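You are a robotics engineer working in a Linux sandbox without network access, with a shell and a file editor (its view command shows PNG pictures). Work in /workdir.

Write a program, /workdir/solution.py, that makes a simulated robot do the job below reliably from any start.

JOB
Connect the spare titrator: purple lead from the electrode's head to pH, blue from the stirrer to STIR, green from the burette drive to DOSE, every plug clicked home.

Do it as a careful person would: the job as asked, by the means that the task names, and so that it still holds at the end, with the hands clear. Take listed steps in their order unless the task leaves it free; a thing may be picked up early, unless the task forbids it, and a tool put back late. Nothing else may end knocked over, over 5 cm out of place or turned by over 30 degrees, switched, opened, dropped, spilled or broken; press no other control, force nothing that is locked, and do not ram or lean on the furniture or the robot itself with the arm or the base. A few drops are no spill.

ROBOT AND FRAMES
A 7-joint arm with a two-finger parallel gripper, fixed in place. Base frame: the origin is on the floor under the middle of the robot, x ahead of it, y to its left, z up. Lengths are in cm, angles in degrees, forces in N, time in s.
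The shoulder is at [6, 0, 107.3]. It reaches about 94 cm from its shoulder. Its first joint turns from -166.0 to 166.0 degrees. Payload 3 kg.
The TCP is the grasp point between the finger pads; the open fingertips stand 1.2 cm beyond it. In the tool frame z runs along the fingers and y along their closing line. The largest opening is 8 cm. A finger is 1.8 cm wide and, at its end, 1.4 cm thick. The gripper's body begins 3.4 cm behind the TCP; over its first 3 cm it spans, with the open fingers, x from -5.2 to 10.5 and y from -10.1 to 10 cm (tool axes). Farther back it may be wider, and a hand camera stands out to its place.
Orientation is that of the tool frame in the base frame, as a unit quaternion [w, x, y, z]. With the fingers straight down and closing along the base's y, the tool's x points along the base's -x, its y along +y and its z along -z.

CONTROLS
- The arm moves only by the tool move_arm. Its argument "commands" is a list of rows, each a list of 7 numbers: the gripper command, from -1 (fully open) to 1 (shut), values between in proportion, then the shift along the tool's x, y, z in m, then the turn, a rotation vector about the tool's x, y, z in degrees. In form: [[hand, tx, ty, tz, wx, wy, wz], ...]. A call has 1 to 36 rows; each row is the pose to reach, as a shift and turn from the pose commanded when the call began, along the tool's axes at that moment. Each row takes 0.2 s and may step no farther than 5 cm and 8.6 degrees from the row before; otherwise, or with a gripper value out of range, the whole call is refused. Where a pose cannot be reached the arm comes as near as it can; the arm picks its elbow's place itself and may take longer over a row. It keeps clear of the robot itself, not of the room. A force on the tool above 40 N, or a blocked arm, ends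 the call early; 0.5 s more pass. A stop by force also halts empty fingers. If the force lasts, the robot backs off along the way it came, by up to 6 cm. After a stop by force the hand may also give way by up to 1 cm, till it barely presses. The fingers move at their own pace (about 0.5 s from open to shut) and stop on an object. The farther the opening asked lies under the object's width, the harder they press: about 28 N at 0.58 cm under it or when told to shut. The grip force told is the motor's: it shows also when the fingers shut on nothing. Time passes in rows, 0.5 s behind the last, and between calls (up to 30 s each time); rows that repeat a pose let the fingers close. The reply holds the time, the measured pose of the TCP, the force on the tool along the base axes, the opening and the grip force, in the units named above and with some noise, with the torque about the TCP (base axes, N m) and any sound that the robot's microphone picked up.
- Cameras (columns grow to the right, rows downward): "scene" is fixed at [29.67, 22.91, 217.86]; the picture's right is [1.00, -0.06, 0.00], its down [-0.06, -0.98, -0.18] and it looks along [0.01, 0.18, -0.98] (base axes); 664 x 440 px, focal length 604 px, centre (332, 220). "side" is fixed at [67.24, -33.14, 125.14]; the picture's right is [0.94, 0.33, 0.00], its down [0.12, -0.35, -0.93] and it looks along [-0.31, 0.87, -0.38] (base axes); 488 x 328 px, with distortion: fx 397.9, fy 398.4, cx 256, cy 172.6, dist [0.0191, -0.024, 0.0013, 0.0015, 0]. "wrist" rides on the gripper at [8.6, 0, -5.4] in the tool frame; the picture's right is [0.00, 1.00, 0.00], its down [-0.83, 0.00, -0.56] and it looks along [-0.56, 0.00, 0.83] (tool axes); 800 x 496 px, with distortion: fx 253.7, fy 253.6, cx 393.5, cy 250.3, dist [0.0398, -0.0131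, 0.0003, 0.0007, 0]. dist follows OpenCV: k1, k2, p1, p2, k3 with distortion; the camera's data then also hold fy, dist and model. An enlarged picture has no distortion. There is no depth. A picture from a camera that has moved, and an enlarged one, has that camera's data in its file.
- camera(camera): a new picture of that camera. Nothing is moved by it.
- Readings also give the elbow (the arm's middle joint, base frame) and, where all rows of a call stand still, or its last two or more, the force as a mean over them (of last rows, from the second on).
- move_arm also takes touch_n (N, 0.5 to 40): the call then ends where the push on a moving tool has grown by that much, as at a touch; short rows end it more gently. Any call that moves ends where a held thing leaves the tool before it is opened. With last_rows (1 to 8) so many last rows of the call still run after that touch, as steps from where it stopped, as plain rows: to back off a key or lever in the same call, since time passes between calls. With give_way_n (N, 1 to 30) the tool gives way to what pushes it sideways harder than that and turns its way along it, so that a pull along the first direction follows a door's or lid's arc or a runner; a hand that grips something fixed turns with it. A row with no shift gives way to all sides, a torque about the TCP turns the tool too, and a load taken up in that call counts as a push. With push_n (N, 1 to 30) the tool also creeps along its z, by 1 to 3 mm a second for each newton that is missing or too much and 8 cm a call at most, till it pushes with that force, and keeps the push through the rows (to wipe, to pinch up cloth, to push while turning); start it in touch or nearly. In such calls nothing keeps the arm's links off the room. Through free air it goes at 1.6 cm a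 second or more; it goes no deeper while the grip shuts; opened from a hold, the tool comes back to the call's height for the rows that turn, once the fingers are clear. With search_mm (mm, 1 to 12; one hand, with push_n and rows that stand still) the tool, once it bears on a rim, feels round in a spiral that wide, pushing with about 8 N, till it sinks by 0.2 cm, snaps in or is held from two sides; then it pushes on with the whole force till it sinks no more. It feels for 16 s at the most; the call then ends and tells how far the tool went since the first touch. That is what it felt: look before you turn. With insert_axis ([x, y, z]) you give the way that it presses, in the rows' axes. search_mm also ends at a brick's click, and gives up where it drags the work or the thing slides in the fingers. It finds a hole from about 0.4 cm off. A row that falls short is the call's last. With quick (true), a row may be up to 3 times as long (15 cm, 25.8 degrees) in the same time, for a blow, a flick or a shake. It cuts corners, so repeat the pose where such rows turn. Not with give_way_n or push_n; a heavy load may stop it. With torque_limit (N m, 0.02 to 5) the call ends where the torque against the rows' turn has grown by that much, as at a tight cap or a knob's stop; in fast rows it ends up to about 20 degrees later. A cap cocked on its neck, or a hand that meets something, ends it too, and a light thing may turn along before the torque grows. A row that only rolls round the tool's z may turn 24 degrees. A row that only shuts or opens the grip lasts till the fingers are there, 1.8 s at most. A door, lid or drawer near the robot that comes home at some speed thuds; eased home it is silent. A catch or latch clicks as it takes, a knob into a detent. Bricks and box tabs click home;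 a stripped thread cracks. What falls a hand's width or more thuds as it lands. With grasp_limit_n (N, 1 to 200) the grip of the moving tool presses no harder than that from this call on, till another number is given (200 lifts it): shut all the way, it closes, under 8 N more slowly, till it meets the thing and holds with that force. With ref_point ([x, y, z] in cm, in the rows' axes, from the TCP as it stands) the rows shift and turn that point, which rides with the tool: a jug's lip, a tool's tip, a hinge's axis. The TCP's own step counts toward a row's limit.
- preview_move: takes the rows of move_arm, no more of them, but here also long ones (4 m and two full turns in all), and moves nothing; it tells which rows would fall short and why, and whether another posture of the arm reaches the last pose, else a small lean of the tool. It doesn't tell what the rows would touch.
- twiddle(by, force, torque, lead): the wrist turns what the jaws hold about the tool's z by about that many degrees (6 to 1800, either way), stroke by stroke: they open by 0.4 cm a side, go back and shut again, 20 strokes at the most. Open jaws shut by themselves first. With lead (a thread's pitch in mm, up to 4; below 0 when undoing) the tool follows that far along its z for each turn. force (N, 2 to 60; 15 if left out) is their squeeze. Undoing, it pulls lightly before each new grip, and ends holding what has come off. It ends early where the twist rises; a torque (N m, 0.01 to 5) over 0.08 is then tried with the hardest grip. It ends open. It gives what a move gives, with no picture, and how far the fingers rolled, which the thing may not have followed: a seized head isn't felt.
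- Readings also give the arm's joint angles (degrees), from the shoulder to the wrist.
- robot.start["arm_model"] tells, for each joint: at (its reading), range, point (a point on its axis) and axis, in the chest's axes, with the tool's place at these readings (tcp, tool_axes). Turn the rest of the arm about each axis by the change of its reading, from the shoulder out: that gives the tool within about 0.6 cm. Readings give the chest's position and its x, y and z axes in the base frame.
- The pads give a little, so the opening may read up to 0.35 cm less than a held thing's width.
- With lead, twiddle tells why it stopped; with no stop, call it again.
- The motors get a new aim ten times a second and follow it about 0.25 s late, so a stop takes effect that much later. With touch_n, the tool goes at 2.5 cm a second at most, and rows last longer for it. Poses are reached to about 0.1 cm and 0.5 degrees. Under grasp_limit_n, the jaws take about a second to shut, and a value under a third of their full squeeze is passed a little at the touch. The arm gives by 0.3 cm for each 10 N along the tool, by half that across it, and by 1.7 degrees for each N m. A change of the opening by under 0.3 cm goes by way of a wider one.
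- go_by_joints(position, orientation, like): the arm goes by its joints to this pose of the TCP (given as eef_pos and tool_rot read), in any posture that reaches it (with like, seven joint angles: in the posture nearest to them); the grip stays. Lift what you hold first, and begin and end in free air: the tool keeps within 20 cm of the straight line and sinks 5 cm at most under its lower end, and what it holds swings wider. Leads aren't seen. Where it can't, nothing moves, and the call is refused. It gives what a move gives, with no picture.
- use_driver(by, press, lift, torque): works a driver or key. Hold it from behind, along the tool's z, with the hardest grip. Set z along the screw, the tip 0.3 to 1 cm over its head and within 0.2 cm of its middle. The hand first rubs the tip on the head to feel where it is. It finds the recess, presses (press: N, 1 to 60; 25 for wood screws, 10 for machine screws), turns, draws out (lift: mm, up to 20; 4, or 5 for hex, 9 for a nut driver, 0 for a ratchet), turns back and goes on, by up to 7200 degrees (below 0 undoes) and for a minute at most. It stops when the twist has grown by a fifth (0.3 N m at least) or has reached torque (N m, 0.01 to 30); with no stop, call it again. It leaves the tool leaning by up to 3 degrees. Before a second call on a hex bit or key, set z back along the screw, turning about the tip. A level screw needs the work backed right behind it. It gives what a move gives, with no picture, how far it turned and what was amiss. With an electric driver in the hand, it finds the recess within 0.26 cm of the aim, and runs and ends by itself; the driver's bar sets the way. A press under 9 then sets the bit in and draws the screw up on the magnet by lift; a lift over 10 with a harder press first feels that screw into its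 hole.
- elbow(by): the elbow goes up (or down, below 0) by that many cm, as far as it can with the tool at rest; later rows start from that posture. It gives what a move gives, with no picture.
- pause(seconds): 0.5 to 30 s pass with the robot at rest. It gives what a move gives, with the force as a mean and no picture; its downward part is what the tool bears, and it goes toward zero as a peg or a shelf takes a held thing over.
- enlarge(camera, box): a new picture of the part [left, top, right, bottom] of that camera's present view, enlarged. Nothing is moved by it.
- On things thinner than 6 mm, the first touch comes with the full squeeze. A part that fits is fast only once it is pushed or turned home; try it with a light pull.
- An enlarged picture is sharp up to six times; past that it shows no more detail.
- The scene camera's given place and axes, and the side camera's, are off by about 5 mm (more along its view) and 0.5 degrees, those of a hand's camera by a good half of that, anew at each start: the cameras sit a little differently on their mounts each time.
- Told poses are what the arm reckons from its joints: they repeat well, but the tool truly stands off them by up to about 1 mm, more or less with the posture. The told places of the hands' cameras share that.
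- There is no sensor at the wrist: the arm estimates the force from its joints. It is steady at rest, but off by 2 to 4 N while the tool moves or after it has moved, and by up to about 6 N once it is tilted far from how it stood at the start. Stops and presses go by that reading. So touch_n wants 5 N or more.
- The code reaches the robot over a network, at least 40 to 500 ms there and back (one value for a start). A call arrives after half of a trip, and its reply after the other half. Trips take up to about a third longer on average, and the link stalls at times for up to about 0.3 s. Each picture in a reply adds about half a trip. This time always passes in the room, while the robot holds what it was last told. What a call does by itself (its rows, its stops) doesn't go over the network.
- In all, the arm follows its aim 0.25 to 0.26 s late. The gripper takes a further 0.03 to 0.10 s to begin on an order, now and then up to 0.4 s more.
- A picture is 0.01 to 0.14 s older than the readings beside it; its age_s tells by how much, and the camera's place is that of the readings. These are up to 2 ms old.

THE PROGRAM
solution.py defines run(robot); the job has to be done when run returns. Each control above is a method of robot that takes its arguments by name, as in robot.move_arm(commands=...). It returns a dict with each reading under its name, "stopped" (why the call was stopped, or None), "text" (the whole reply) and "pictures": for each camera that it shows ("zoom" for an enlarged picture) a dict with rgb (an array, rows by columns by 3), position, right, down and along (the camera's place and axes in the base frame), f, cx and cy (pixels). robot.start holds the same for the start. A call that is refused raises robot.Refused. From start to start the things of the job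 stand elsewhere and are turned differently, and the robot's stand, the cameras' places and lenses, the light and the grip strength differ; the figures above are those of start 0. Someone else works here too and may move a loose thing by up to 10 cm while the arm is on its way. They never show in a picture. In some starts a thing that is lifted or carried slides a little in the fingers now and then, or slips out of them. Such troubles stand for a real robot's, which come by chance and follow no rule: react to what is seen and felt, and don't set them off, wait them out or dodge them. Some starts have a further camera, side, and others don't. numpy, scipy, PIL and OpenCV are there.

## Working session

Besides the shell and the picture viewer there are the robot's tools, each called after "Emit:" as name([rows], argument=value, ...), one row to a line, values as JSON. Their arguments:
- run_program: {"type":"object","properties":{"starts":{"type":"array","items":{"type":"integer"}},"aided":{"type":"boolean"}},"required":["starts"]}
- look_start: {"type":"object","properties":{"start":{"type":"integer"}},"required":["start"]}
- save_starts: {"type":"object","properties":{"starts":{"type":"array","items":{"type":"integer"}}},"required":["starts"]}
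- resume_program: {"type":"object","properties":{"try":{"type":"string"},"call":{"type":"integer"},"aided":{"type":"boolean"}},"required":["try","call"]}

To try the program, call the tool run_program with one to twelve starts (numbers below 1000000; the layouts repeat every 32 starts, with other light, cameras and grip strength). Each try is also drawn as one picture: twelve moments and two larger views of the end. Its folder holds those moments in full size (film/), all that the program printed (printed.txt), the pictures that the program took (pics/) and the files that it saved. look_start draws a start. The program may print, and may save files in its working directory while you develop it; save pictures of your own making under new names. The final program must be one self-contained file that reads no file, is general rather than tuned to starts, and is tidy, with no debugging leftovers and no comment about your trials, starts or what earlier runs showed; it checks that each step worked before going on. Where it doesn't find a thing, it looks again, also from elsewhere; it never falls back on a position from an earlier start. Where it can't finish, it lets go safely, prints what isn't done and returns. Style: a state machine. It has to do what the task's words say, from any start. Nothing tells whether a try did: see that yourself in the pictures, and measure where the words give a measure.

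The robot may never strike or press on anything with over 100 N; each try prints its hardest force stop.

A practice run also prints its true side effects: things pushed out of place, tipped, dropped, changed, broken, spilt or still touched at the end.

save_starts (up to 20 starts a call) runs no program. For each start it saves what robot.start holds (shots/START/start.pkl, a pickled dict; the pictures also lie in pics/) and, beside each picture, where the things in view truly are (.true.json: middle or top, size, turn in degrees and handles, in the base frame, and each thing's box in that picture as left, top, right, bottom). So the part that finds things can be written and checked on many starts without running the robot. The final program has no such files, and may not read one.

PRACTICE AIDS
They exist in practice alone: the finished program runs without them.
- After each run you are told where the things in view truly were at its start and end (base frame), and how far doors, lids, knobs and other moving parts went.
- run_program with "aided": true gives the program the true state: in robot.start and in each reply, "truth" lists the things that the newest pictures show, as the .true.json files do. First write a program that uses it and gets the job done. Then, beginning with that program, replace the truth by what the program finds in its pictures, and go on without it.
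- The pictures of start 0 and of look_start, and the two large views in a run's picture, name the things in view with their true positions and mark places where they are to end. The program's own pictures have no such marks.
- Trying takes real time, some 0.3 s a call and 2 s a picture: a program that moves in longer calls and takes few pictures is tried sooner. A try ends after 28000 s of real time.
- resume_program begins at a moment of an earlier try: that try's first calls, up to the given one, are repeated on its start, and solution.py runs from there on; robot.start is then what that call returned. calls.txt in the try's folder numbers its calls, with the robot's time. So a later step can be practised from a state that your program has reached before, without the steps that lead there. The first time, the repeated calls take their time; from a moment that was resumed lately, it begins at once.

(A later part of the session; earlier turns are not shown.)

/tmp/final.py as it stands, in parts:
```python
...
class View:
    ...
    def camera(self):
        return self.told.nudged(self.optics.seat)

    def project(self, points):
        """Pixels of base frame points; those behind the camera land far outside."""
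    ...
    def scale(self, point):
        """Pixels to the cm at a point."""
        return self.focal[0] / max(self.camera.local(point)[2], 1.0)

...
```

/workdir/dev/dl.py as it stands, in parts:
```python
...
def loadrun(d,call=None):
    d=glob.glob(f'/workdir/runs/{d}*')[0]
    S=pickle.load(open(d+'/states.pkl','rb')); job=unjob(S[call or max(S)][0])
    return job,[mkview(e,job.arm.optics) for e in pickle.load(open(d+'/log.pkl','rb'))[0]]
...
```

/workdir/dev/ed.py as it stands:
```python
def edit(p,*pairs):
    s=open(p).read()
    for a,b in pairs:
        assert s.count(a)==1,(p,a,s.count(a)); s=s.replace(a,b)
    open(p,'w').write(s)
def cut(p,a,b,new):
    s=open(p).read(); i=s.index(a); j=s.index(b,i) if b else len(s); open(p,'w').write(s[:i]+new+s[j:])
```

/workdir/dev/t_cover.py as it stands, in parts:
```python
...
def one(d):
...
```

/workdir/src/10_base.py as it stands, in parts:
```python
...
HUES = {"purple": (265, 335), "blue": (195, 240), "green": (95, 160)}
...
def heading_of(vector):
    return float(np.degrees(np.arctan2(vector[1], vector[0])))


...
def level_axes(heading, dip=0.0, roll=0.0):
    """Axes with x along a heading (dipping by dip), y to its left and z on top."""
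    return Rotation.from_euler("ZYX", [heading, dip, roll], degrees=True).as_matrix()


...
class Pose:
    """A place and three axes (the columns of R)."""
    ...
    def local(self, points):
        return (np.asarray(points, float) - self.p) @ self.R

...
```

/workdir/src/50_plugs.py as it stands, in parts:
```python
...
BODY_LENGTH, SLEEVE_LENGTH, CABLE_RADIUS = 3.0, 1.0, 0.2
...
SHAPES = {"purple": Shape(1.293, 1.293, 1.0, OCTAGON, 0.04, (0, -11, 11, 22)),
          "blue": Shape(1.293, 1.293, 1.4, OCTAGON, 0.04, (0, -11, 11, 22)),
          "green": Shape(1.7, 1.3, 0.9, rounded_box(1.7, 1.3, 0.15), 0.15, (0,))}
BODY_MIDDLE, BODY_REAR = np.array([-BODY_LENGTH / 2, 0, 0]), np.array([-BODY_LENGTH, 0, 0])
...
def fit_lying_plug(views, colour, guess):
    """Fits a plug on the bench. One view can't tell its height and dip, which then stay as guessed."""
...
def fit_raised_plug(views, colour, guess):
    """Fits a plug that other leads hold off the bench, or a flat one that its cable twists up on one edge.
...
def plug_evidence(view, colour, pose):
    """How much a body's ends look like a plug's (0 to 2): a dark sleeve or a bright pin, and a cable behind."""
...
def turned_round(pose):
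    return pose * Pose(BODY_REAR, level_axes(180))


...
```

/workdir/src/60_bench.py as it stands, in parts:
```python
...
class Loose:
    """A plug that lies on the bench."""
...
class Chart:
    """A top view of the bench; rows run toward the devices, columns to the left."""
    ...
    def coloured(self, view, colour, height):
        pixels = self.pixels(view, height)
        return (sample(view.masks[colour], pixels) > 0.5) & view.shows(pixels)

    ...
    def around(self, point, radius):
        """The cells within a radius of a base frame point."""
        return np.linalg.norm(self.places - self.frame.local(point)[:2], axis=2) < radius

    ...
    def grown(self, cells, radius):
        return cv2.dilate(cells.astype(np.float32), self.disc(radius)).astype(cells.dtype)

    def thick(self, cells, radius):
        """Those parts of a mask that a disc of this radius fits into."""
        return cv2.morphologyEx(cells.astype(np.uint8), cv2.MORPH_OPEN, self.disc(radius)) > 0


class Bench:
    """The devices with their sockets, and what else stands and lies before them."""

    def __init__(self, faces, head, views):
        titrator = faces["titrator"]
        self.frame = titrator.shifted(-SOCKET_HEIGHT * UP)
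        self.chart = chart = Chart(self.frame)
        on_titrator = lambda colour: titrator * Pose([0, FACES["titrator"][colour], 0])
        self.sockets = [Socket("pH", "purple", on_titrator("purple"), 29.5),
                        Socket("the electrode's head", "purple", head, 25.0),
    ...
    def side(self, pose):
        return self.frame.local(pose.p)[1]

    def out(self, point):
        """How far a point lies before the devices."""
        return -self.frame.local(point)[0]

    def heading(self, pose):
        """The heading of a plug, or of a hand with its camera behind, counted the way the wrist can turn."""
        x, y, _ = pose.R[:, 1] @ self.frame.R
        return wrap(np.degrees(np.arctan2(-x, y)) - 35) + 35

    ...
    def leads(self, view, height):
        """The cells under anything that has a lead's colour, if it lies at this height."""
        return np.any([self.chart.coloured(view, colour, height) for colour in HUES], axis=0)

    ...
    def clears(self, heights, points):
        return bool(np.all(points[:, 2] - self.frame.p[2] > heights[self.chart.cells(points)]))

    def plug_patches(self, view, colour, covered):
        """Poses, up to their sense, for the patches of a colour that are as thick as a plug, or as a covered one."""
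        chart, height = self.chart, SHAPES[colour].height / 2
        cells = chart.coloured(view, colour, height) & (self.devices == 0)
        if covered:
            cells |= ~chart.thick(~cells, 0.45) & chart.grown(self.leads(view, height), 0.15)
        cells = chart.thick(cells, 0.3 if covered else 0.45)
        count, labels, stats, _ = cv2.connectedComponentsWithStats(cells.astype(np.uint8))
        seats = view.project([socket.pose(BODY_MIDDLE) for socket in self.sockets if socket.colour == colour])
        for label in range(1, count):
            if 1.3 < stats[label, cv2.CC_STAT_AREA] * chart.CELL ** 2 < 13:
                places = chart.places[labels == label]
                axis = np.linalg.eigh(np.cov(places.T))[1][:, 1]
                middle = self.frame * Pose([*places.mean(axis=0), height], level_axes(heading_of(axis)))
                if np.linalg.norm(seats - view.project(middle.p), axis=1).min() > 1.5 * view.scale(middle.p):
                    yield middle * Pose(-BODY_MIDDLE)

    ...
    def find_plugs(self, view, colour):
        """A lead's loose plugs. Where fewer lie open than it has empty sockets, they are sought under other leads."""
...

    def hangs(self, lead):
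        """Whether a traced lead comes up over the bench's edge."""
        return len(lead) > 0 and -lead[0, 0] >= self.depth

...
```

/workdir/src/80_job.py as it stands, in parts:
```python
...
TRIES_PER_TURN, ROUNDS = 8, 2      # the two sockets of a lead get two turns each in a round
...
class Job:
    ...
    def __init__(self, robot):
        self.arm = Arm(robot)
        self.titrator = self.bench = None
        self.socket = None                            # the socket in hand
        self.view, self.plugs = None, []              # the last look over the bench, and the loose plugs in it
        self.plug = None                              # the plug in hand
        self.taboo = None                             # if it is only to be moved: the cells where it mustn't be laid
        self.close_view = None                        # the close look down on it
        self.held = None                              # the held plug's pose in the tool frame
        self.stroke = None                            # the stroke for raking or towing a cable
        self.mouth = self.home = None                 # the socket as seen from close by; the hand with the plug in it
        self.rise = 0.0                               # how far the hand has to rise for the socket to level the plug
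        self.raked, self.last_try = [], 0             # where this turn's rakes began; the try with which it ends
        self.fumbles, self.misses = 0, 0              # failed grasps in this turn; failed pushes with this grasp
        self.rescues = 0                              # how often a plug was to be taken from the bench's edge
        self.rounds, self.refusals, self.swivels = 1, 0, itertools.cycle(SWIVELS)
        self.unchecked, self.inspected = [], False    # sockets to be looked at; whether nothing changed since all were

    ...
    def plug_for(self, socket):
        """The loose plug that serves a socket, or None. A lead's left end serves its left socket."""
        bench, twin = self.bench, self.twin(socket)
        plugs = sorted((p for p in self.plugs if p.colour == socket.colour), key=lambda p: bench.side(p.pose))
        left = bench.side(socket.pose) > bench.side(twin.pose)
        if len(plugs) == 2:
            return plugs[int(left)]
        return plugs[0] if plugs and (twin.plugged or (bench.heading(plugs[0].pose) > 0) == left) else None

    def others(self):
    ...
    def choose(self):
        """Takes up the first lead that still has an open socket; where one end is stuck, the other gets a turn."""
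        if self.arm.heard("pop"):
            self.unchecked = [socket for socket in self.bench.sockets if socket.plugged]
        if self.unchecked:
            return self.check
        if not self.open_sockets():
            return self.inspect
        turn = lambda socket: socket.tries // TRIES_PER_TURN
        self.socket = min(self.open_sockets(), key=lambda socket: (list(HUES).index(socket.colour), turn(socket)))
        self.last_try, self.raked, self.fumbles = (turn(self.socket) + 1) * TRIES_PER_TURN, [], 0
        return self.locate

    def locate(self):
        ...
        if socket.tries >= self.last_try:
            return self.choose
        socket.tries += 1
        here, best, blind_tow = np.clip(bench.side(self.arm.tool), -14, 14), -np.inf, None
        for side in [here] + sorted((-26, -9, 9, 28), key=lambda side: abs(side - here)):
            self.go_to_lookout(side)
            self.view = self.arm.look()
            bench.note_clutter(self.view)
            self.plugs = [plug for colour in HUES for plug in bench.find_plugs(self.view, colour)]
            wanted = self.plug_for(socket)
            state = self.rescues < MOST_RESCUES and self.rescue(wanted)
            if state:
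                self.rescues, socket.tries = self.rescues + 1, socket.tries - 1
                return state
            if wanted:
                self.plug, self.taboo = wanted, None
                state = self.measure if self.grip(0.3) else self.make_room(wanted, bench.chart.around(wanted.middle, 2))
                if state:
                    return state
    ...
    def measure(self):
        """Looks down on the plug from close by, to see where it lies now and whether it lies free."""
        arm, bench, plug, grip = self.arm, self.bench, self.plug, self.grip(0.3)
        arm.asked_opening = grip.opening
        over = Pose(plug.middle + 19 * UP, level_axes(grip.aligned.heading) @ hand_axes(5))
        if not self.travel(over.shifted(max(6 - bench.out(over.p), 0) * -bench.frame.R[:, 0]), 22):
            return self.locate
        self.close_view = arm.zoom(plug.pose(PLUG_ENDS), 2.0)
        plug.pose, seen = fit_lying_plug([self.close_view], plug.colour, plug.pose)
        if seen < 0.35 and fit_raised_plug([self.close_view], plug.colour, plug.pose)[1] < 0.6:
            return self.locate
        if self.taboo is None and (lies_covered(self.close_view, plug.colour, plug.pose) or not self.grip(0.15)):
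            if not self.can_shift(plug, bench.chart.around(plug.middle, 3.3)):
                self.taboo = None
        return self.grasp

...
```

View /workdir/view/a.png

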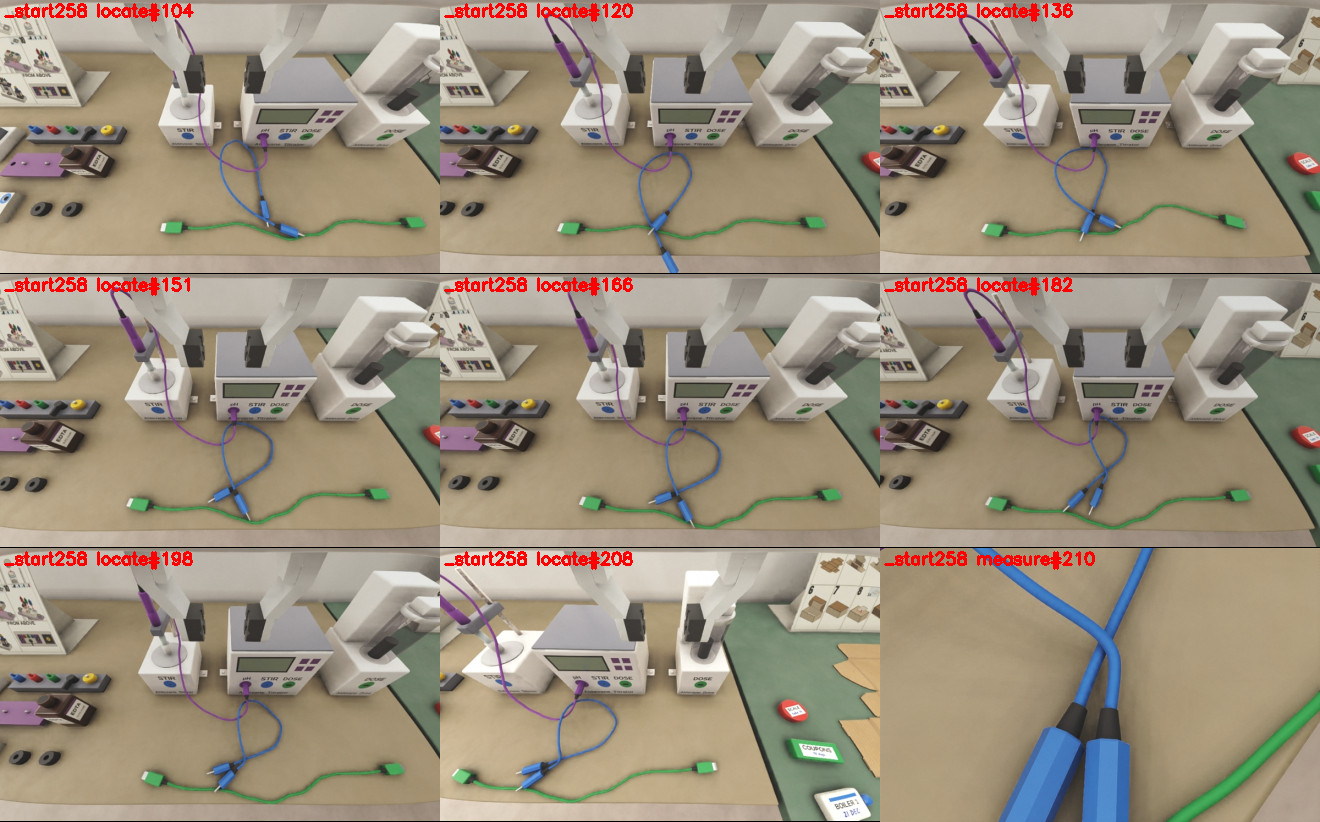

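```bash
cd /workdir; ls dev; cat dev/trace.py | head -120; cat src/50_plugs.py
```

```text
bench.pkl
dl.py
ed.py
exp1.py
exp2.py
exp3.py
exp4.py
exp5.py
exp_common.py
explore1.py
explore2.py
explore3.py
explore4.py
explore5.py
film.py
grid.py
kin.py
layouts.py
layouts2.py
lib0.py
mk.sh
mont.py
multi.py
padview.py
rakes.py
sheet.py
show.py
stats.py
survey1.py
t_bare.py
t_cam.py
t_chart.py
t_cover.py
t_dims.py
t_edge.py
t_el0.py
t_el1.py
t_gap.py
t_hang.py
t_held.py
t_held2.py
t_lay.py
t_links.py
t_miss.py
t_off.py
t_off2.py
t_off3.py
t_pads.py
t_pads2.py
t_pads3.py
t_plan.py
t_plugs.py
t_pur.py
t_r7.py
t_rake.py
t_ring.py
t_roll.py
t_sit.py
t_starts.py
t_tail.py
tr.sh
trace.py
tri0.py
truths.py
x_drag.py


# ======== development harness
import re,pickle,sys,types,zlib,time as _time
LOG=[]; CALLS=[0]; STATE=['']; JOB=[None]
View.__getstate__=lambda s:{k:v for k,v in s.__dict__.items() if k not in('rgb','dark','hsv','masks','tints')}
Arm.__getstate__=lambda s:{k:v for k,v in s.__dict__.items() if k not in('robot',)}
Chart.__getstate__=lambda s:{'frame':s.frame}
Chart.__setstate__=lambda s,d:s.__init__(d['frame'])
def B(p):
    b=JOB[0].bench; q=b.frame.local(p.p); return 'u%.2f v%.2f z%.2f h%.0f'%(q[1],-q[0],q[2],b.heading(p))
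class Spy:
    def __init__(s,r): s.r=r; s.start=r.start; s.Refused=r.Refused
    def __getattr__(s,n):
        def f(**k):
            CALLS[0]+=1
            r=getattr(s.r,n)(**k)
            if 'eef_pos' in r and JOB[0].bench and n not in('camera','enlarge'):
                w,x,y,z=r['tool_rot']; t=Pose(r['eef_pos'],Rotation.from_quat([x,y,z,w]).as_matrix())
                print('   #%d t%.0f'%(CALLS[0],r['clock']),n[:4],len(k.get('commands',[])),B(t),'F',(np.array(r['ft_force'])@JOB[0].bench.frame.R).round(0).astype(int).tolist(),'w',r['grip_width'],np.round(r['joint angles']).astype(int).tolist(),r.get('heard',''),(r['stopped'] or '')[:(400 if 'limit' in (r['stopped'] or '') else 60)],r.get('the tool went since the first touch',''),file=FULL)
                if r['stopped'] and 'push_n' not in k: NOTES.append('#%d %s'%(CALLS[0],'touch' if 'as was asked' in r['stopped'] else re.sub(r'in row \d+: |the force on the tool passed its | \(the read.*','',r['stopped'][8:80])))
                if any('out of reach' in x for x in r): NOTES.append('#%d short'%CALLS[0])
                if n=='go_by_joints': NOTES.append('JOINTS')
                if 'push_n' in k: NOTES.append('feel')
                if r.get('heard'): NOTES.append(str(r['heard']))
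            return r
        return f
NOTES=[]
def _keep(f):
    def g(s,*a):
        v=f(s,*a); LOG.append((f'{STATE[0]}#{CALLS[0]}',cv2.imencode('.png',v.raw,[16,1])[1],v.told.p,v.told.R,v.focal,v.centre,v.dist,v.tool.p,v.tool.R,v.opening)); return v
    return g
Arm.look=_keep(Arm.look); Arm.zoom=_keep(Arm.zoom)
def _tell(name,fmt):
    f=globals()[name]
    def g(*a):
        r=f(*a)
        try: t=fmt(r,*a)
        except Exception as e: t=repr(e)
        if t: print('    ',name,t,file=FULL)
        return r
    globals()[name]=g
def _rel(a,b):
    d=a.inverse()*b; return '%s %s'%(d.p.round(2).tolist(),rotation_vector(d.R).round(1).tolist())
_tell('fit_lying_plug',lambda r,v,c,g:'' if v[0].dist.any() else f'{B(r[0])} dip {np.degrees(-r[0].R[2,0]):.1f} seen {r[1]:.2f}')
_tell('fit_held_plug',lambda r,v,c,g:_rel(g,r) if r else 'NONE')
_tell('refit_socket',lambda r,v,s:_rel(s.pose,r) if r is not s.pose else 'KEPT')
_tell('fit_seated_plug',lambda r,v,c,s:c+' '+(_rel(s,r) if r else 'NONE'))
_tell('fit_raised_plug',lambda r,v,c,g:f'{B(r[0])} dip {r[0].dip:.1f} seen {r[1]:.2f}')
_tell('lies_covered',lambda r,*a:r and 'COVERED')
_tell('plan_spot',lambda r,b,v,p,*a:STATE[0]=='lay_down' and f'{p.colour} {B(p.pose)} -> {r and B(r)}')
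_tell('plan_rake',lambda r,b,v,p,*a:f'plug {B(p.pose)} -> '+(f'op {r[0]} {B(r[1])} => {B(r[2])}' if r else 'NONE'))
_tell('plan_tow',lambda r,b,v,c,l,*a:f'{c} from {l[0].round(1)} len {len(l)/2} -> '+(f'{B(r[1])} => {B(r[2])}' if r else 'NONE'))
def run(robot):
    global FULL
    _m=types.ModuleType(__name__); _m.__dict__.update(globals()); sys.modules[__name__]=_m
    FULL=open('trace.txt','w'); spy=Spy(robot); line=[]
    if RESUME:
        f,n=RESUME; job,name=pickle.load(open(f'/workdir/runs/{f}/states.pkl','rb'))[n]; job=pickle.loads(zlib.decompress(job) if job[:1]==b'x' else job); job.__dict__.setdefault('taboo',None); job.__dict__.setdefault('rescues',0); job.__dict__.setdefault('last_try',16); job.__dict__.pop('spot',None); job.__dict__.setdefault('swivels',itertools.cycle(SWIVELS)); job.arm.__dict__.setdefault('cramped',False); [k.__dict__.setdefault('pushes',0) for k in job.bench.sockets]; job.arm.robot=spy; job.arm.note(robot.start); state=getattr(job,name); CALLS[0]=int(n)
    else: job=Job(spy); state=job.search
    JOB[0]=job; states={}; t0=_time.process_time()
    try:
        while state and len(line)<MAXSTEPS and not STOP(job,state.__name__):
            n=STATE[0]=state.__name__
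            if n in('choose','locate','carry','inspect','measure','rake','check','aim','lay_down') and CALLS[0] not in states: states[CALLS[0]]=(zlib.compress(pickle.dumps(job),1),n)
            print(f'{n} @{CALLS[0]}',job.socket.name if job.socket else '',job.plug.colour+' '+B(job.plug.pose) if n in('measure','rake') else '',file=FULL); FULL.flush()
            c=CALLS[0]; state=state()
            line.append((n[:3] if n!='choose' else '\n'+job.socket.name[-4:] if state==job.locate else '')+(f'{job.plug.colour[0]}@{c}' if n in('rake','put_down','regrip','lay_down') else f'@{c}' if n=='tow' else f'@{c}' if (n=='choose' and state==job.locate) else '')+('('+';'.join(NOTES)+')' if NOTES else '')); NOTES.clear()
    finally:
        t=re.sub(r' +',' ',' '.join(line).replace('\n','| ')); t=re.sub(r'ins\((#\d+ touch;)?snap\)','INS',t).replace('loc mea gra lif car aim INS rel che','OK').replace('loc mea gra lif lay','mv').replace('ins che che che che che che ins fin rep','END').replace('sea sur','').replace('loc rak','rak'); print(t,end=' '); import resource; print('cpu %.0f'%(_time.process_time()-t0),'MB',resource.getrusage(0).ru_maxrss//1000,'plugged',[int(s.plugged) for s in job.bench.sockets] if job.bench else None)
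        states[CALLS[0]]=(zlib.compress(pickle.dumps(job),1),state.__name__ if state else 'finish')
        FULL.close(); pickle.dump((LOG,),open('log.pkl','wb')); pickle.dump(states,open('states.pkl','wb'))
RESUME=None; MAXSTEPS=220; STOP=lambda job,n:False
# ---------------------------------------------------------------- plugs
# A plug's pose has its origin in the middle of the body's front face and x pointing along the pin.

BODY_LENGTH, SLEEVE_LENGTH, CABLE_RADIUS = 3.0, 1.0, 0.2


def polygon(radius, corners, phase=0.0):
    angle = np.radians(phase) + np.arange(corners) * 2 * np.pi / corners
    return radius * np.column_stack([np.cos(angle), np.sin(angle)])


def section_at(x, section):
    return np.column_stack([np.full(len(section), x), section])


class Shape:
    """The build of one kind of plug; its body's edges are rounded by bevel."""

    def __init__(self, width, height, pin, section, bevel, rolls):
        self.width, self.height, self.pin, self.bevel, self.rolls = width, height, pin, bevel, rolls
        self.flat = width > height
        self.roll_spread = 2.0 if self.flat else 30.0
        inset = section * (1 - 2 * bevel / np.array([width, height]))
        self.corners = np.vstack([section_at(x, s) for depth, s in
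                                  ((0, inset), (0.3 * bevel, 0.3 * inset + 0.7 * section), (bevel, section))
                                  for x in (-depth, depth - BODY_LENGTH)])


def rounded_box(width, height, radius):
    arc = polygon(radius, 16, 11.25)
    return arc + np.sign(arc) * [width / 2 - radius, height / 2 - radius]


OCTAGON = polygon(0.7, 8, 22.5)
SHAPES = {"purple": Shape(1.293, 1.293, 1.0, OCTAGON, 0.04, (0, -11, 11, 22)),
          "blue": Shape(1.293, 1.293, 1.4, OCTAGON, 0.04, (0, -11, 11, 22)),
          "green": Shape(1.7, 1.3, 0.9, rounded_box(1.7, 1.3, 0.15), 0.15, (0,))}
BODY_MIDDLE, BODY_REAR = np.array([-BODY_LENGTH / 2, 0, 0]), np.array([-BODY_LENGTH, 0, 0])
PLUG_ENDS = np.array([[1.0, 0, 0], [-BODY_LENGTH - SLEEVE_LENGTH, 0, 0]])
ABOVE_NOSE = np.array([[0, y, z] for y in (-0.3, 0, 0.3) for z in (0.85, 1.0, 1.15, 1.3)])
SLEEVE = np.vstack([section_at(-BODY_LENGTH, polygon(0.42, 10)),
                    section_at(-BODY_LENGTH - SLEEVE_LENGTH, polygon(0.28, 10))])


def hull(pixels):
    """The indices of the pixels' convex hull, in order."""
    return cv2.convexHull(pixels.astype(np.float32), returnPoints=False).ravel()


def depth_inside(pixels, shape):
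    """How deep each pixel lies in the convex hull of a shape's pixels (below 0 outside)."""
    contour = shape[hull(shape)].astype(np.float32)
    return np.array([cv2.pointPolygonTest(contour, (float(u), float(v)), True) for u, v in pixels])


def silhouette(view, pose, corners, count):
    """The outline of a convex body as a view sees it."""
    pixels = view.project(pose(corners))
    order = hull(pixels)
    order = np.append(order, order[0])
    length = np.concatenate([[0], np.cumsum(np.linalg.norm(np.diff(pixels[order], axis=0), axis=1) + 1e-9)])
    at = (np.arange(count) + 0.5) / count * length[-1]
    i = np.searchsorted(length, at) - 1
    start, tangents = corners[order[i]], corners[order[i + 1]] - corners[order[i]]
    share = (at - length[i]) / (length[i + 1] - length[i])
    return Outline(start + share[:, None] * tangents, tangents, corners.mean(axis=0))


def match_body(view, colour, pose, reach):
    """Matches a plug's silhouette, leaving out what its own sleeve hides. The reach is in cm."""
    outline = silhouette(view, pose, SHAPES[colour].corners, 56)
    if pose.local(view.camera.p)[0] < -BODY_LENGTH:
        hidden = depth_inside(view.project(pose(outline.points)), view.project(pose(SLEEVE))) > -1
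        outline = outline.only(~hidden)
    return Match(view, view.tints[colour], outline, pose, max(1.5, reach * view.scale(pose.p)), 4)


def fit_plug(views, colour, guess, pivot, spread, reaches):
    """Fits a plug within a spread of a guess: shifts, and turns about a pivot.

    Returns its pose and for each view the share of its outline that was seen there.
    """
    placed = lambda x: (guess * Pose(pivot)).nudged(x) * Pose(-pivot)
    x = np.zeros(6)
    for reach in reaches:
        matches = [match_body(view, colour, placed(x), reach) for view in views]
        blurs = [max(0.5, 0.25 * reach * view.scale(guess.p)) for view in views]
        x = solve(lambda x: np.concatenate([m.misses(placed(x)) / b for m, b in zip(matches, blurs)]),
                  x, lambda x: x / np.array(spread))
    pose = placed(x)
    return pose, [m.agreement(pose, max(1.0, 0.06 * m.view.scale(pose.p))) for m in matches]


def fit_lying_plug(views, colour, guess):
    """Fits a plug on the bench. One view can't tell its height and dip, which then stay as guessed."""
    shape = SHAPES[colour]
    spread = (2, 2, 0.02, 3, 0.5, 40) if len(views) == 1 else (2, 2, 0.2, shape.roll_spread, 3, 40)
    starts = [guess.nudged([0, 0, 0, roll, 0, 0]) for roll in (shape.rolls if len(views) > 1 else [0])]
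    fits = [fit_plug(views, colour, start, BODY_MIDDLE, spread, (0.6, 0.4, 0.25, 0.15, 0.1)) for start in starts]
    pose, seen = max(fits, key=lambda fit: sum(fit[1]))
    return Pose(pose.p, level_axes(pose.heading, pose.dip)), min(seen)


def fit_raised_plug(views, colour, guess):
    """Fits a plug that other leads hold off the bench, or a flat one that its cable twists up on one edge.

    It is sought along the first view's ray through the guess.
    """
    middle, flat = guess * Pose(BODY_MIDDLE), SHAPES[colour].flat
    ray = views[0].camera.p - middle.p
    stances = [(lift, dip, 0) for lift in (0.7, 1.5, 2.3, 3.1, 4.0, 5.0) for dip in (-20, 0, 20)]
    stances += [(lift, 0, roll) for lift in (0.35, 1.1) for roll in (-50, -25, 25, 50) if flat]
    starts = [middle.shifted(lift * ray / ray[2]) * Pose([0, 0, 0], level_axes(0, dip, roll)) * Pose(-BODY_MIDDLE)
              for lift, dip, roll in stances]
    spread = (1, 1, 1, 20, 15, 20)
    fits = [fit_plug(views, colour, start, BODY_MIDDLE, spread, (0.5, 0.3, 0.15, 0.1)) for start in starts]
    pose, seen = max(fits, key=lambda fit: min(fit[1]))
    return Pose(pose.p, level_axes(pose.heading, pose.dip, pose.roll if flat else 0)), min(seen)


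def lies_covered(view, colour, plug):
    """Whether another lead lies on a plug where the fingers are to hold it."""
    half = SHAPES[colour].width / 2 - 0.15
    top = view.project(plug([[x, y, 0.9] for x in np.linspace(-3.4, -1.4, 15) for y in np.linspace(-half, half, 9)]))
    return sum(sample(view.masks[other], top).mean() for other in HUES if other != colour) > 0.08


def fit_seated_plug(view, colour, mouth):
    """The pose of a plug that sticks in a socket, or None where none is seen. It begins where the sleeve does."""
    gaps, facing = np.arange(-0.1, 1.5, 0.02), 0.42 * unit(mouth.local(view.camera.p) * [0, 1, 1])
    points = [[BODY_REAR + facing - [gap + step, 0, 0] for step in np.linspace(-0.2, 0.2, 10)] for gap in gaps]
    coloured = sample(view.purity(colour), view.project(mouth(points)))
    drops = coloured[:, :5].mean(axis=1) - coloured[:, 5:].mean(axis=1)
    starts = [mouth.nudged([-gaps[np.argmax(drops)], 0, 0, roll, 0, 0]) for roll in SHAPES[colour].rolls]
    fits = [fit_plug([view], colour, start, np.zeros(3), (0.1, 0.04, 0.04, 12, 2, 3), (0.25, 0.15, 0.1))
            for start in starts]
    pose, (seen,) = max(fits, key=lambda fit: fit[1])
    return pose if drops.max() > 0.5 and seen > 0.45 else None


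def fit_held_plug(view, colour, guess):
    """The pose of the plug between the fingers, seen from behind, or None where it isn't seen."""
    shape, tint, rear = SHAPES[colour], view.purity(colour), guess * Pose(BODY_REAR)
    placed = lambda x: rear.nudged(x) * Pose(-BODY_REAR)
    marks = (Outline.of_circle(0.41, 24, -BODY_LENGTH).inside_out()
             + Outline.of_circle(CABLE_RADIUS, 16, -BODY_LENGTH - SLEEVE_LENGTH))
    outline = lambda pose: silhouette(view, pose, shape.corners, 64) + marks

    slides = np.array(list(itertools.product(np.arange(-0.9, 0.91, 0.3), [0], np.arange(-0.9, 0.91, 0.04))))
    steps, best = np.array([0.05, 0.15]) * view.scale(rear.p), -np.inf
    for roll, pitch in itertools.product(shape.rolls, range(-30, 21, 2)):
        pose = placed(np.array([0, 0, 0, roll, pitch, 0.0]))
        edges = outline(pose)
        _, normals = edges.drawn(view, pose)
        pixels = view.project(pose(edges.points)[None] + (slides @ rear.R.T)[:, None])
        above = placed(np.array([0, 0, 0, 0, pitch, 0.0]))(ABOVE_NOSE)
        drop = np.mean([sample(tint, pixels - s * normals) - sample(tint, pixels + s * normals) for s in steps], axis=0)
        beyond = np.clip(2 * sample(tint, view.project(above[None] + (slides @ rear.R.T)[:, None])) - 0.5, 0, 1)
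        contrast = (drop.mean(axis=1) - 0.25 * beyond.mean(axis=1)
                    - 0.002 * abs(pitch) - 0.04 * np.linalg.norm(slides, axis=1))
        if contrast.max() > best:
            best, x = contrast.max(), np.array([*slides[np.argmax(contrast)], roll, pitch, 0])

    spread = np.array([0.4, 0.1, 0.5, shape.roll_spread, 8.0, 0.3])
    for reach in (0.12, 0.08, 0.05, 0.03):
        pixels = reach * view.scale(rear.p)
        match = Match(view, tint, outline(placed(x)), placed(x), pixels, 0.06)
        x = solve(lambda x: match.misses(placed(x)) / (0.3 * pixels), x, lambda x: x / spread)
    seen = match.agreement(placed(x), 0.025 * view.scale(rear.p))
    return placed(x) * Pose([0, 0, 0], rotation([-x[3], 0, 0])) if seen > 0.5 else None


def plug_evidence(view, colour, pose):
    """How much a body's ends look like a plug's (0 to 2): a dark sleeve or a bright pin, and a cable behind."""
    behind = lambda steps, sides: pose([[-BODY_LENGTH - s, y, 0.15] for s in steps for y in sides])
    beside = view.project(pose([[x, y, -0.7] for x in (-4, -2, 0) for y in (-1.8, 1.8)]))
    around = np.percentile(-sample(view.dark, beside), 60)
    sleeve = view.project(behind((0.4, 0.6, 0.8), (-0.1, 0.1)))
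    dark = (-sample(view.dark, sleeve) < 0.62 * around) & (sample(view.tints[colour], sleeve) < 0.12 * around)
    ahead = lambda sides: -sample(view.dark, view.project(pose([[x, y, 0.1] for x in (0.4, 0.7) for y in sides])))
    bright = ahead(np.arange(-0.45, 0.46, 0.15)).max() > 1.25 * max(around, *ahead((-1.8, -1.3, 1.3, 1.8)))
    cable = view.project(behind((1.4, 1.8, 2.2), np.arange(-0.6, 0.61, 0.15)))
    coloured = np.max([sample(view.masks[other], cable) * (1.0 if other == colour else 0.4) for other in HUES], axis=0)
    return max(dark.mean(), 0.75 * bright) + coloured.reshape(3, -1).max(axis=1).mean()


def turned_round(pose):
    return pose * Pose(BODY_REAR, level_axes(180))


# ---------------------------------------------------------------- the electrode

HEAD_RADIUS, HEAD_LENGTH = 0.85, 2.33
HEAD = np.vstack([section_at(x, polygon(HEAD_RADIUS, 24)) for x in (0, HEAD_LENGTH)])


def find_head(view, stirrer):
    """The pose of the socket in the electrode's head, which stands over the stirrer, or None."""
    count, _, stats, middles = cv2.connectedComponentsWithStats(view.masks["purple"].astype(np.uint8))
    for label in range(1, count):
        middle = view.on_plane([middles[label]], stirrer([5.5, 0, 0]), stirrer.R[:, 0])[0]
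        _, side, height = stirrer.local(middle)
        head = Pose(middle + HEAD_LENGTH / 2 * UP, level_axes(stirrer.heading + 180, 90))
        drawn = view.project(head(HEAD)).astype(np.float32)
        share = stats[label, cv2.CC_STAT_AREA] / max(cv2.contourArea(drawn[hull(drawn)]), 1)
        if abs(side) < 4 and 6 < height < 20 and 0.55 < share < 1.6:
            return head
    return None


def fit_head(views, head):
    """Fits the electrode's head to views from different sides; None where they don't agree."""
    x = np.zeros(3)
    for reach in (1.0, 0.6, 0.3, 0.15, 0.1):
        pose = head * Pose(x)
        matches = [Match(view, view.tints["purple"], silhouette(view, pose, HEAD, 64), pose,
                         reach * view.scale(head.p), 3) for view in views]
        x = solve(lambda x: np.concatenate([m.misses(head * Pose(x)) / (0.25 * reach * m.view.scale(head.p))
                                            for m in matches]), x, lambda x: x / 3)
    head = head * Pose(x)
    return head if all(m.agreement(head, 0.08 * m.view.scale(head.p)) > 0.55 for m in matches) else None


def refit_socket(view, socket):
    """A socket's pose, shifted to where an enlarged view shows its rim."""
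    placed = lambda x: socket.pose * Pose(x)
    rim = silhouette(view, socket.pose, HEAD, 64) if socket.upright else RING
    x, scale = np.zeros(3), view.scale(socket.pose.p)
    for reach in (0.35, 0.15, 0.08):
        match = Match(view, view.tints[socket.colour], rim, placed(x), reach * scale, 2)
        x = solve(lambda x: match.misses(placed(x)) / (0.3 * reach * scale), x, lambda x: x / [0.07, 0.15, 0.15])
    return placed(x) if match.agreement(placed(x), max(1.5, 0.04 * scale)) > 0.4 else socket.pose
```

```bash
cd /workdir; cat dev/t_cover.py; echo ------; cat dev/dl.py; echo -----; cat dev/t_miss.py | head -40; cat dev/ed.py
```

```text
exec(open('dev/dl.py').read())
from multiprocessing import Pool
cv2.setNumThreads(1)
OLD={}; exec(''.join(open(f).read() for f in sorted(glob.glob('/workdir/old/src_035/[1-8]*.py'))),OLD)
def one(d):
    try:
        S=pickle.load(open(d+'/states.pkl','rb')); L=pickle.load(open(d+'/log.pkl','rb'))[0]
    except Exception as e: return []
    out=[]; n=0
    for e in L:
        if not e[0].startswith('locate'): continue
        c=int(e[0].split('#')[1])
        if d.endswith('031_start70') and c>128 or d.endswith('035_start85') and c>104: continue
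        job=unjob(S[max(k for k in S if k<=c)][0]); b=job.bench
        ob=OLD['Bench'].__new__(OLD['Bench']); ob.__dict__.update(b.__dict__)
        v=mkview(e,job.arm.optics); n+=1
        for col in HUES:
            A=ob.find_plugs(v,col); Bn=b.find_plugs(v,col)
            for tag,X,Y in(('L',A,Bn),('N',Bn,A)):
              for p in X:
                if any(np.linalg.norm(p.pose.p-q.pose.p)<1 for q in Y): continue
                px=v.project(p.middle); im=bgr(v,2); dots(im,v.project(p.pose([[0,0,0]])),(0,0,255),2,2); dots(im,v.project(p.pose([[-3,0,0]])),(0,255,255),2,2)
                im=cv2.getRectSubPix(im,(170,100),tuple((px*2).tolist()))[::-1,::-1].copy(); cv2.putText(im,f'{tag} {col[0]} {d[5:8]}_{d[14:]} {e[0][6:]}',(2,12),0,.45,(0,0,255),1); out.append(im)
    return [n]+out
ds=sorted(sum([glob.glob(f'runs/{r}*') for r in sys.argv[1:]],[]))
R=[r for r in Pool(2).map(one,ds,1) if r]
ims=sum([r[1:] for r in R],[]); print(sum(r[0] for r in R),'views',len(ims),'differences')
if ims: sheet(ims[:81],9)
------
import glob,pickle,sys,types,json,time
exec(''.join(open(f).read() for f in sorted(glob.glob('/workdir/src/[1-8]*.py'))))
Chart.__setstate__=lambda s,d:s.__init__(d['frame'])
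_m=types.ModuleType('<run_path>'); _m.__dict__.update(globals()); sys.modules['<run_path>']=_m
def mkview(e,o):
    v=View.__new__(View); v.tag,v.raw,p,R,v.focal,v.centre,v.dist,tp,tR,v.opening=e[:10]
    v.raw=v.raw if v.raw.ndim==3 else cv2.imdecode(v.raw,1); v.told=Pose(p,R); v.tool=Pose(tp,tR); v.optics=o; v.size=np.array(v.raw.shape[1::-1]); return v
import zlib
def unjob(s): return pickle.loads(zlib.decompress(s) if s[:1]==b'x' else s)
def load(f):
    L=pickle.load(open(f,'rb')); o=Optics(); V=[mkview(e,o) for e in L[0]]; return V,o,L[1:]
def loadrun(d,call=None):
    d=glob.glob(f'/workdir/runs/{d}*')[0]
    S=pickle.load(open(d+'/states.pkl','rb')); job=unjob(S[call or max(S)][0])
    return job,[mkview(e,job.arm.optics) for e in pickle.load(open(d+'/log.pkl','rb'))[0]]
def dots(im,px,c=(0,0,255),k=1,r=1):
    for u in np.atleast_2d(px):
        if abs(u).max()<5000: cv2.circle(im,tuple(np.round(((u+.5)*k-.5)*8).astype(int).tolist()),r*8,c,-1,cv2.LINE_AA,3)
def bgr(v,k=1): return cv2.resize(np.ascontiguousarray(v.raw[:,:,::-1]),None,fx=k,fy=k,interpolation=cv2.INTER_CUBIC)
def sheet(ims,cols,f='view/a.png'):
    H=max(i.shape[0] for i in ims);W=max(i.shape[1] for i in ims)
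    ims=[np.pad(i,((0,H-i.shape[0]),(0,W-i.shape[1]),(0,0))) for i in ims]
    while len(ims)%cols: ims.append(np.zeros_like(ims[0]))
    cv2.imwrite(f,np.vstack([np.hstack(ims[i:i+cols]) for i in range(0,len(ims),cols)]))
-----
exec(open('dev/dl.py').read())
ims=[]
for f in ['runs/011_start11/log.pkl','runs/012_start7/log.pkl','runs/012_start30/log.pkl'][:2]:
    V,o,T=load(f); learn_optics(V[0]); t=find_titrator(V[0])
    faces={'titrator':t,'stirrer':find_device(V[1:4],t,'blue'),'drive':find_device(V[1:4],t,'green')}
    faces,seen=fit_faces(V[1:],faces); bench=faces['titrator'].shifted(-5*UP); ch=Chart(bench)
    for v in V[1:3]:
        px=ch.pixels(v,0.7); sh=v.shows(px)
        ims.append(np.clip(sample(v.rgb,px)[::-1,::-1,::-1]*sh[::-1,::-1,None],0,255).astype(np.uint8))
        m=np.dstack([sample(v.masks[c],px) for c in('blue','green','purple')])*sh[...,None]; ims.append((m[::-1,::-1]*255).astype(np.uint8))
        lum=np.median(-sample(v.dark,px)[sh])
        m=np.dstack([sample(v.tints[c],px) for c in('blue','green','purple')])*sh[...,None]/lum; ims.append((np.clip(m[::-1,::-1]*2,0,1)*255).astype(np.uint8))
        for g in thick_patches(ch,v,'blue'):
            p,seen=fit_lying_plug([v],'blue',g,(0.6,0.4,0.25,0.15)); print(v.tag,bench.local(g(BODY_MIDDLE)).round(1),seen,tail_evidence(v,'blue',p),tail_evidence(v,'blue',turned_round(p)))
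sheet(ims,3)
def edit(p,*pairs):
    s=open(p).read()
    for a,b in pairs:
        assert s.count(a)==1,(p,a,s.count(a)); s=s.replace(a,b)
    open(p,'w').write(s)
def cut(p,a,b,new):
    s=open(p).read(); i=s.index(a); j=s.index(b,i) if b else len(s); open(p,'w').write(s[:i]+new+s[j:])
```

```bash
cd /workdir; cat > dev/t_pair.py <<'E'
exec(open('dev/dl.py').read())
job,V=loadrun('075_start258',206); b=job.bench; ch=b.chart
for v in V:
    if v.tag.startswith('locate') and int(v.tag.split('#')[1]) in(104,136,151,182,198,200,202,204,206,208,212,240,242):
        cells=ch.thick(ch.coloured(v,'blue',0.65)&(b.devices==0),0.45)
        n,l,s,_=cv2.connectedComponentsWithStats(cells.astype(np.uint8)); out=[]
        for i in range(1,n):
            p=ch.places[l==i]; out.append((round(len(p)*ch.CELL**2,1),p.mean(0).round(1).tolist(),np.sqrt(12*np.linalg.eigvalsh(np.cov(p.T))).round(1).tolist()))
        print(v.tag,[o for o in out if o[0]>1.3],'->',[(b.frame.local(p.middle)[:2].round(1).tolist(),round(b.heading(p.pose))) for p in b.find_plugs(v,'blue')])
E
python3 dev/t_pair.py
```

```text
locate#104 [(4.3, [-17.8, 2.0], [1.4, 3.0]), (5.0, [-14.6, 5.9], [1.4, 3.5])] -> [([-17.8, 2.1], -107), ([-14.5, 5.9], 185)]
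locate#136 [(5.1, [-16.6, 5.6], [1.4, 3.5]), (4.4, [-16.5, 2.1], [1.4, 3.1])] -> [([-16.5, 2.0], -112), ([-16.4, 5.5], 157)]
locate#151 [(4.3, [-17.8, 4.0], [1.4, 3.0]), (4.3, [-16.4, 7.5], [1.3, 3.1])] -> [([-17.8, 4.0], 209), ([-16.4, 7.6], 115)]
locate#182 [(4.3, [-17.1, 8.4], [1.4, 3.1]), (4.1, [-16.8, 4.6], [1.3, 3.0])] -> [([-17.1, 8.4], 132), ([-16.9, 4.6], 155)]
locate#198 [(9.0, [-17.2, 9.8], [3.1, 3.5])] -> [([-15.2, 6.3], -52)]
locate#200 [(8.9, [-17.2, 9.8], [3.0, 3.5])] -> [([-15.4, 6.1], -68)]
locate#202 [(9.5, [-17.2, 9.6], [3.2, 3.5])] -> []
locate#204 [(9.5, [-17.3, 10.0], [3.1, 3.6])] -> [([-15.1, 6.5], -49)]
locate#206 [(2.7, [-20.9, -49.1], [1.6, 1.7]), (9.9, [-17.4, 10.1], [3.1, 3.7]), (1.9, [-15.6, 6.8], [1.1, 1.7])] -> [([-15.6, 6.3], -71)]
locate#208 [(2.6, [-20.9, -49.5], [1.5, 1.7]), (9.4, [-17.4, 10.1], [3.1, 3.7])] -> [([-15.4, 6.9], -48)]
locate#212 [(8.8, [-17.2, 9.8], [3.0, 3.5])] -> [([-15.2, 6.4], -50)]
locate#240 [(8.7, [-17.3, 9.7], [3.0, 3.5])] -> [([-15.3, 6.4], -53)]
locate#242 [(8.8, [-17.2, 9.8], [3.0, 3.5])] -> [([-15.2, 6.4], -51)]<string>:9: DeprecationWarning: Pickle, copy, and deepcopy support will be removed from itertools in Python 3.14.
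```

```bash
cd /workdir; cat > /tmp/e.py <<'E'
exec(open('dev/ed.py').read())
cut('src/60_bench.py','    def plug_patches(self','    def hangs(self','''    def patches(self, view, colour, covered):
        """The places in each patch of a colour that is as thick as a plug, or as a covered one."""
        chart, height = self.chart, SHAPES[colour].height / 2
        cells = chart.coloured(view, colour, height) & (self.devices == 0)
        if covered:
            cells |= ~chart.thick(~cells, 0.45) & chart.grown(self.leads(view, height), 0.15)
        count, labels = cv2.connectedComponents(chart.thick(cells, 0.3 if covered else 0.45).astype(np.uint8))
        patches = [chart.places[labels == label] for label in range(1, count)]
        return [patch for patch in patches if 1.3 < area_of(patch) < 13]

    def plugs_among(self, view, colour, patches):
        """The plugs that lie on the bench in these patches, the surest first."""
        seats = view.project([socket.pose(BODY_MIDDLE) for socket in self.sockets if socket.colour == colour])
        found = []
        for patch in patches:
            along = level_axes(heading_of(axes_of(patch)[:, 1]))
            middle = self.frame * Pose([*patch.mean(axis=0), SHAPES[colour].height / 2], along)
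            if np.linalg.norm(seats - view.project(middle.p), axis=1).min() < 1.5 * view.scale(middle.p):
                continue
            pose, seen = fit_lying_plug([view], colour, middle * Pose(-BODY_MIDDLE))
            evidence, pose = max(((plug_evidence(view, colour, p), p) for p in (pose, turned_round(pose))),
                                 key=lambda sense: sense[0])
            on_bench = (self.top & self.ever_bare)[self.chart.around(pose(BODY_MIDDLE), 3.5)].mean() > 0.12
            in_sight = self.clears(self.devices, np.linspace(pose(BODY_MIDDLE), view.camera.p, 60))
            if seen > 0.3 and evidence > 1.1 and on_bench and in_sight:
                found.append((seen + evidence, pose))
        return [Loose(colour, pose) for _, pose in sorted(found, key=lambda plug: -plug[0])]

    def find_plugs(self, view, colour):
        """A lead's loose plugs. Where too few lie open, they are sought against each other and under other leads."""
        empty = sum(not socket.plugged for socket in self.sockets if socket.colour == colour)
        patches = self.patches(view, colour, False)
        plugs = self.plugs_among(view, colour, patches)[:2]
        pairs = [patch for patch in patches if area_of(patch) > 1.9 * SHAPES[colour].width * BODY_LENGTH]
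        for plug in self.plugs_among(view, colour, [half for pair in pairs for half in halves(pair)]):
            if len(plugs) < empty and all(np.linalg.norm(plug.middle - other.middle) > 1.1 for other in plugs):
                plugs.append(plug)
        if len(plugs) < empty:
            taken = [self.frame.local(plug.middle)[:2] for plug in plugs]
            patches = [patch for patch in self.patches(view, colour, True)
                       if all(np.linalg.norm(patch.mean(axis=0) - place) > 3 for place in taken)]
            plugs += self.plugs_among(view, colour, patches)[:empty - len(plugs)]
        return plugs

''')
edit('src/60_bench.py',('''class Bench:
''','''def area_of(patch):
    return len(patch) * Chart.CELL ** 2


def axes_of(patch):
    """The directions across and along a patch of the chart, as columns."""
    return np.linalg.eigh(np.cov(patch.T))[1]


def halves(patch):
    """A patch cut in two lengthwise, and cut in two across."""
    offsets = (patch - patch.mean(axis=0)) @ axes_of(patch)
    return [patch[side * offset > 0] for offset in offsets.T for side in (-1, 1)]


class Bench:
'''))
edit('src/80_job.py',
('''        """The loose plug that serves a socket, or None. A lead's left end serves its left socket."""
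''','''        """The loose plug that serves a socket, or None.

        A lead's left end serves its left socket; of one that is folded, the end that points more toward the devices.
        """
'''),
('''        if len(plugs) == 2:
            return plugs[int(left)]
''','''        if len(plugs) == 2:
            folded = bench.side(plugs[1].pose) - bench.side(plugs[0].pose) < 10
            return min(plugs, key=lambda plug: abs(bench.heading(plug.pose))) if folded else plugs[int(left)]
'''),
('''        self.fumbles, self.misses = 0, 0 ''','''        self.mistaken = []                            # where a close look in this turn showed no plug after all
        self.fumbles, self.misses = 0, 0 '''),
('''        self.last_try, self.raked, self.fumbles = (turn(self.socket) + 1) * TRIES_PER_TURN, [], 0
''','''        self.last_try, self.raked, self.mistaken, self.fumbles = (turn(self.socket) + 1) * TRIES_PER_TURN, [], [], 0
'''),
('''            self.plugs = [plug for colour in HUES for plug in bench.find_plugs(self.view, colour)]
''','''            self.plugs = [plug for colour in HUES for plug in bench.find_plugs(self.view, colour)
                          if sum(np.linalg.norm(plug.middle - place) < 2 for place in self.mistaken) < 2]
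'''),
('''        plug.pose, seen = fit_lying_plug([self.close_view], plug.colour, plug.pose)
        if seen < 0.35 and fit_raised_plug([self.close_view], plug.colour, plug.pose)[1] < 0.6:
            return self.locate
''','''        pose, seen = fit_lying_plug([self.close_view], plug.colour, plug.pose)
        if seen < 0.35 and fit_raised_plug([self.close_view], plug.colour, pose)[1] < 0.6:
            self.mistaken.append(plug.middle)
            return self.locate
        plug.pose = pose
'''))
edit('dev/trace.py',("job.__dict__.setdefault('taboo',None);","job.__dict__.setdefault('taboo',None); job.__dict__.setdefault('mistaken',[]);"))
E
python3 /tmp/e.py; python3 dev/t_pair.py 2>/dev/null; sed -i 's#old/src_035#old/src_073#' dev/t_cover.py; time python3 dev/t_cover.py 075 070 064 2>&1 | tail -3
```

```text
locate#104 [(4.3, [-17.8, 2.0], [1.4, 3.0]), (5.0, [-14.6, 5.9], [1.4, 3.5])] -> [([-17.8, 2.1], -107), ([-14.5, 5.9], 185)]
locate#136 [(5.1, [-16.6, 5.6], [1.4, 3.5]), (4.4, [-16.5, 2.1], [1.4, 3.1])] -> [([-16.5, 2.0], -112), ([-16.4, 5.5], 157)]
locate#151 [(4.3, [-17.8, 4.0], [1.4, 3.0]), (4.3, [-16.4, 7.5], [1.3, 3.1])] -> [([-17.8, 4.0], 209), ([-16.4, 7.6], 115)]
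locate#182 [(4.3, [-17.1, 8.4], [1.4, 3.1]), (4.1, [-16.8, 4.6], [1.3, 3.0])] -> [([-17.1, 8.4], 132), ([-16.9, 4.6], 155)]
locate#198 [(9.0, [-17.2, 9.8], [3.1, 3.5])] -> [([-16.4, 10.3], 108), ([-18.1, 9.3], 128)]
locate#200 [(8.9, [-17.2, 9.8], [3.0, 3.5])] -> [([-18.0, 9.3], 128), ([-16.4, 10.3], 108)]
locate#202 [(9.5, [-17.2, 9.6], [3.2, 3.5])] -> [([-16.4, 10.3], 107), ([-18.0, 9.3], 129)]
locate#204 [(9.5, [-17.3, 10.0], [3.1, 3.6])] -> [([-18.0, 9.4], 128), ([-16.4, 10.3], 108)]
locate#206 [(2.7, [-20.9, -49.1], [1.6, 1.7]), (9.9, [-17.4, 10.1], [3.1, 3.7]), (1.9, [-15.6, 6.8], [1.1, 1.7])] -> [([-15.6, 6.3], -71), ([-16.5, 10.4], 108)]
locate#208 [(2.6, [-20.9, -49.5], [1.5, 1.7]), (9.4, [-17.4, 10.1], [3.1, 3.7])] -> [([-18.1, 9.4], 128), ([-16.4, 10.4], 108)]
locate#212 [(8.8, [-17.2, 9.8], [3.0, 3.5])] -> [([-18.0, 9.3], 129), ([-16.4, 10.3], 108)]
locate#240 [(8.7, [-17.3, 9.7], [3.0, 3.5])] -> [([-18.1, 9.3], 129), ([-16.4, 10.3], 108)]
locate#242 [(8.8, [-17.2, 9.8], [3.0, 3.5])] -> [([-16.4, 10.3], 108), ([-18.1, 9.3], 128)]
<string>:9: DeprecationWarning: Pickle, copy, and deepcopy support will be removed from itertools in Python 3.14.
<string>:9: DeprecationWarning: Pickle, copy, and deepcopy support will be removed from itertools in Python 3.14.
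379 views 66 differences
real	2m55.073s
user	5m20.030s
sys	0m18.341s
```

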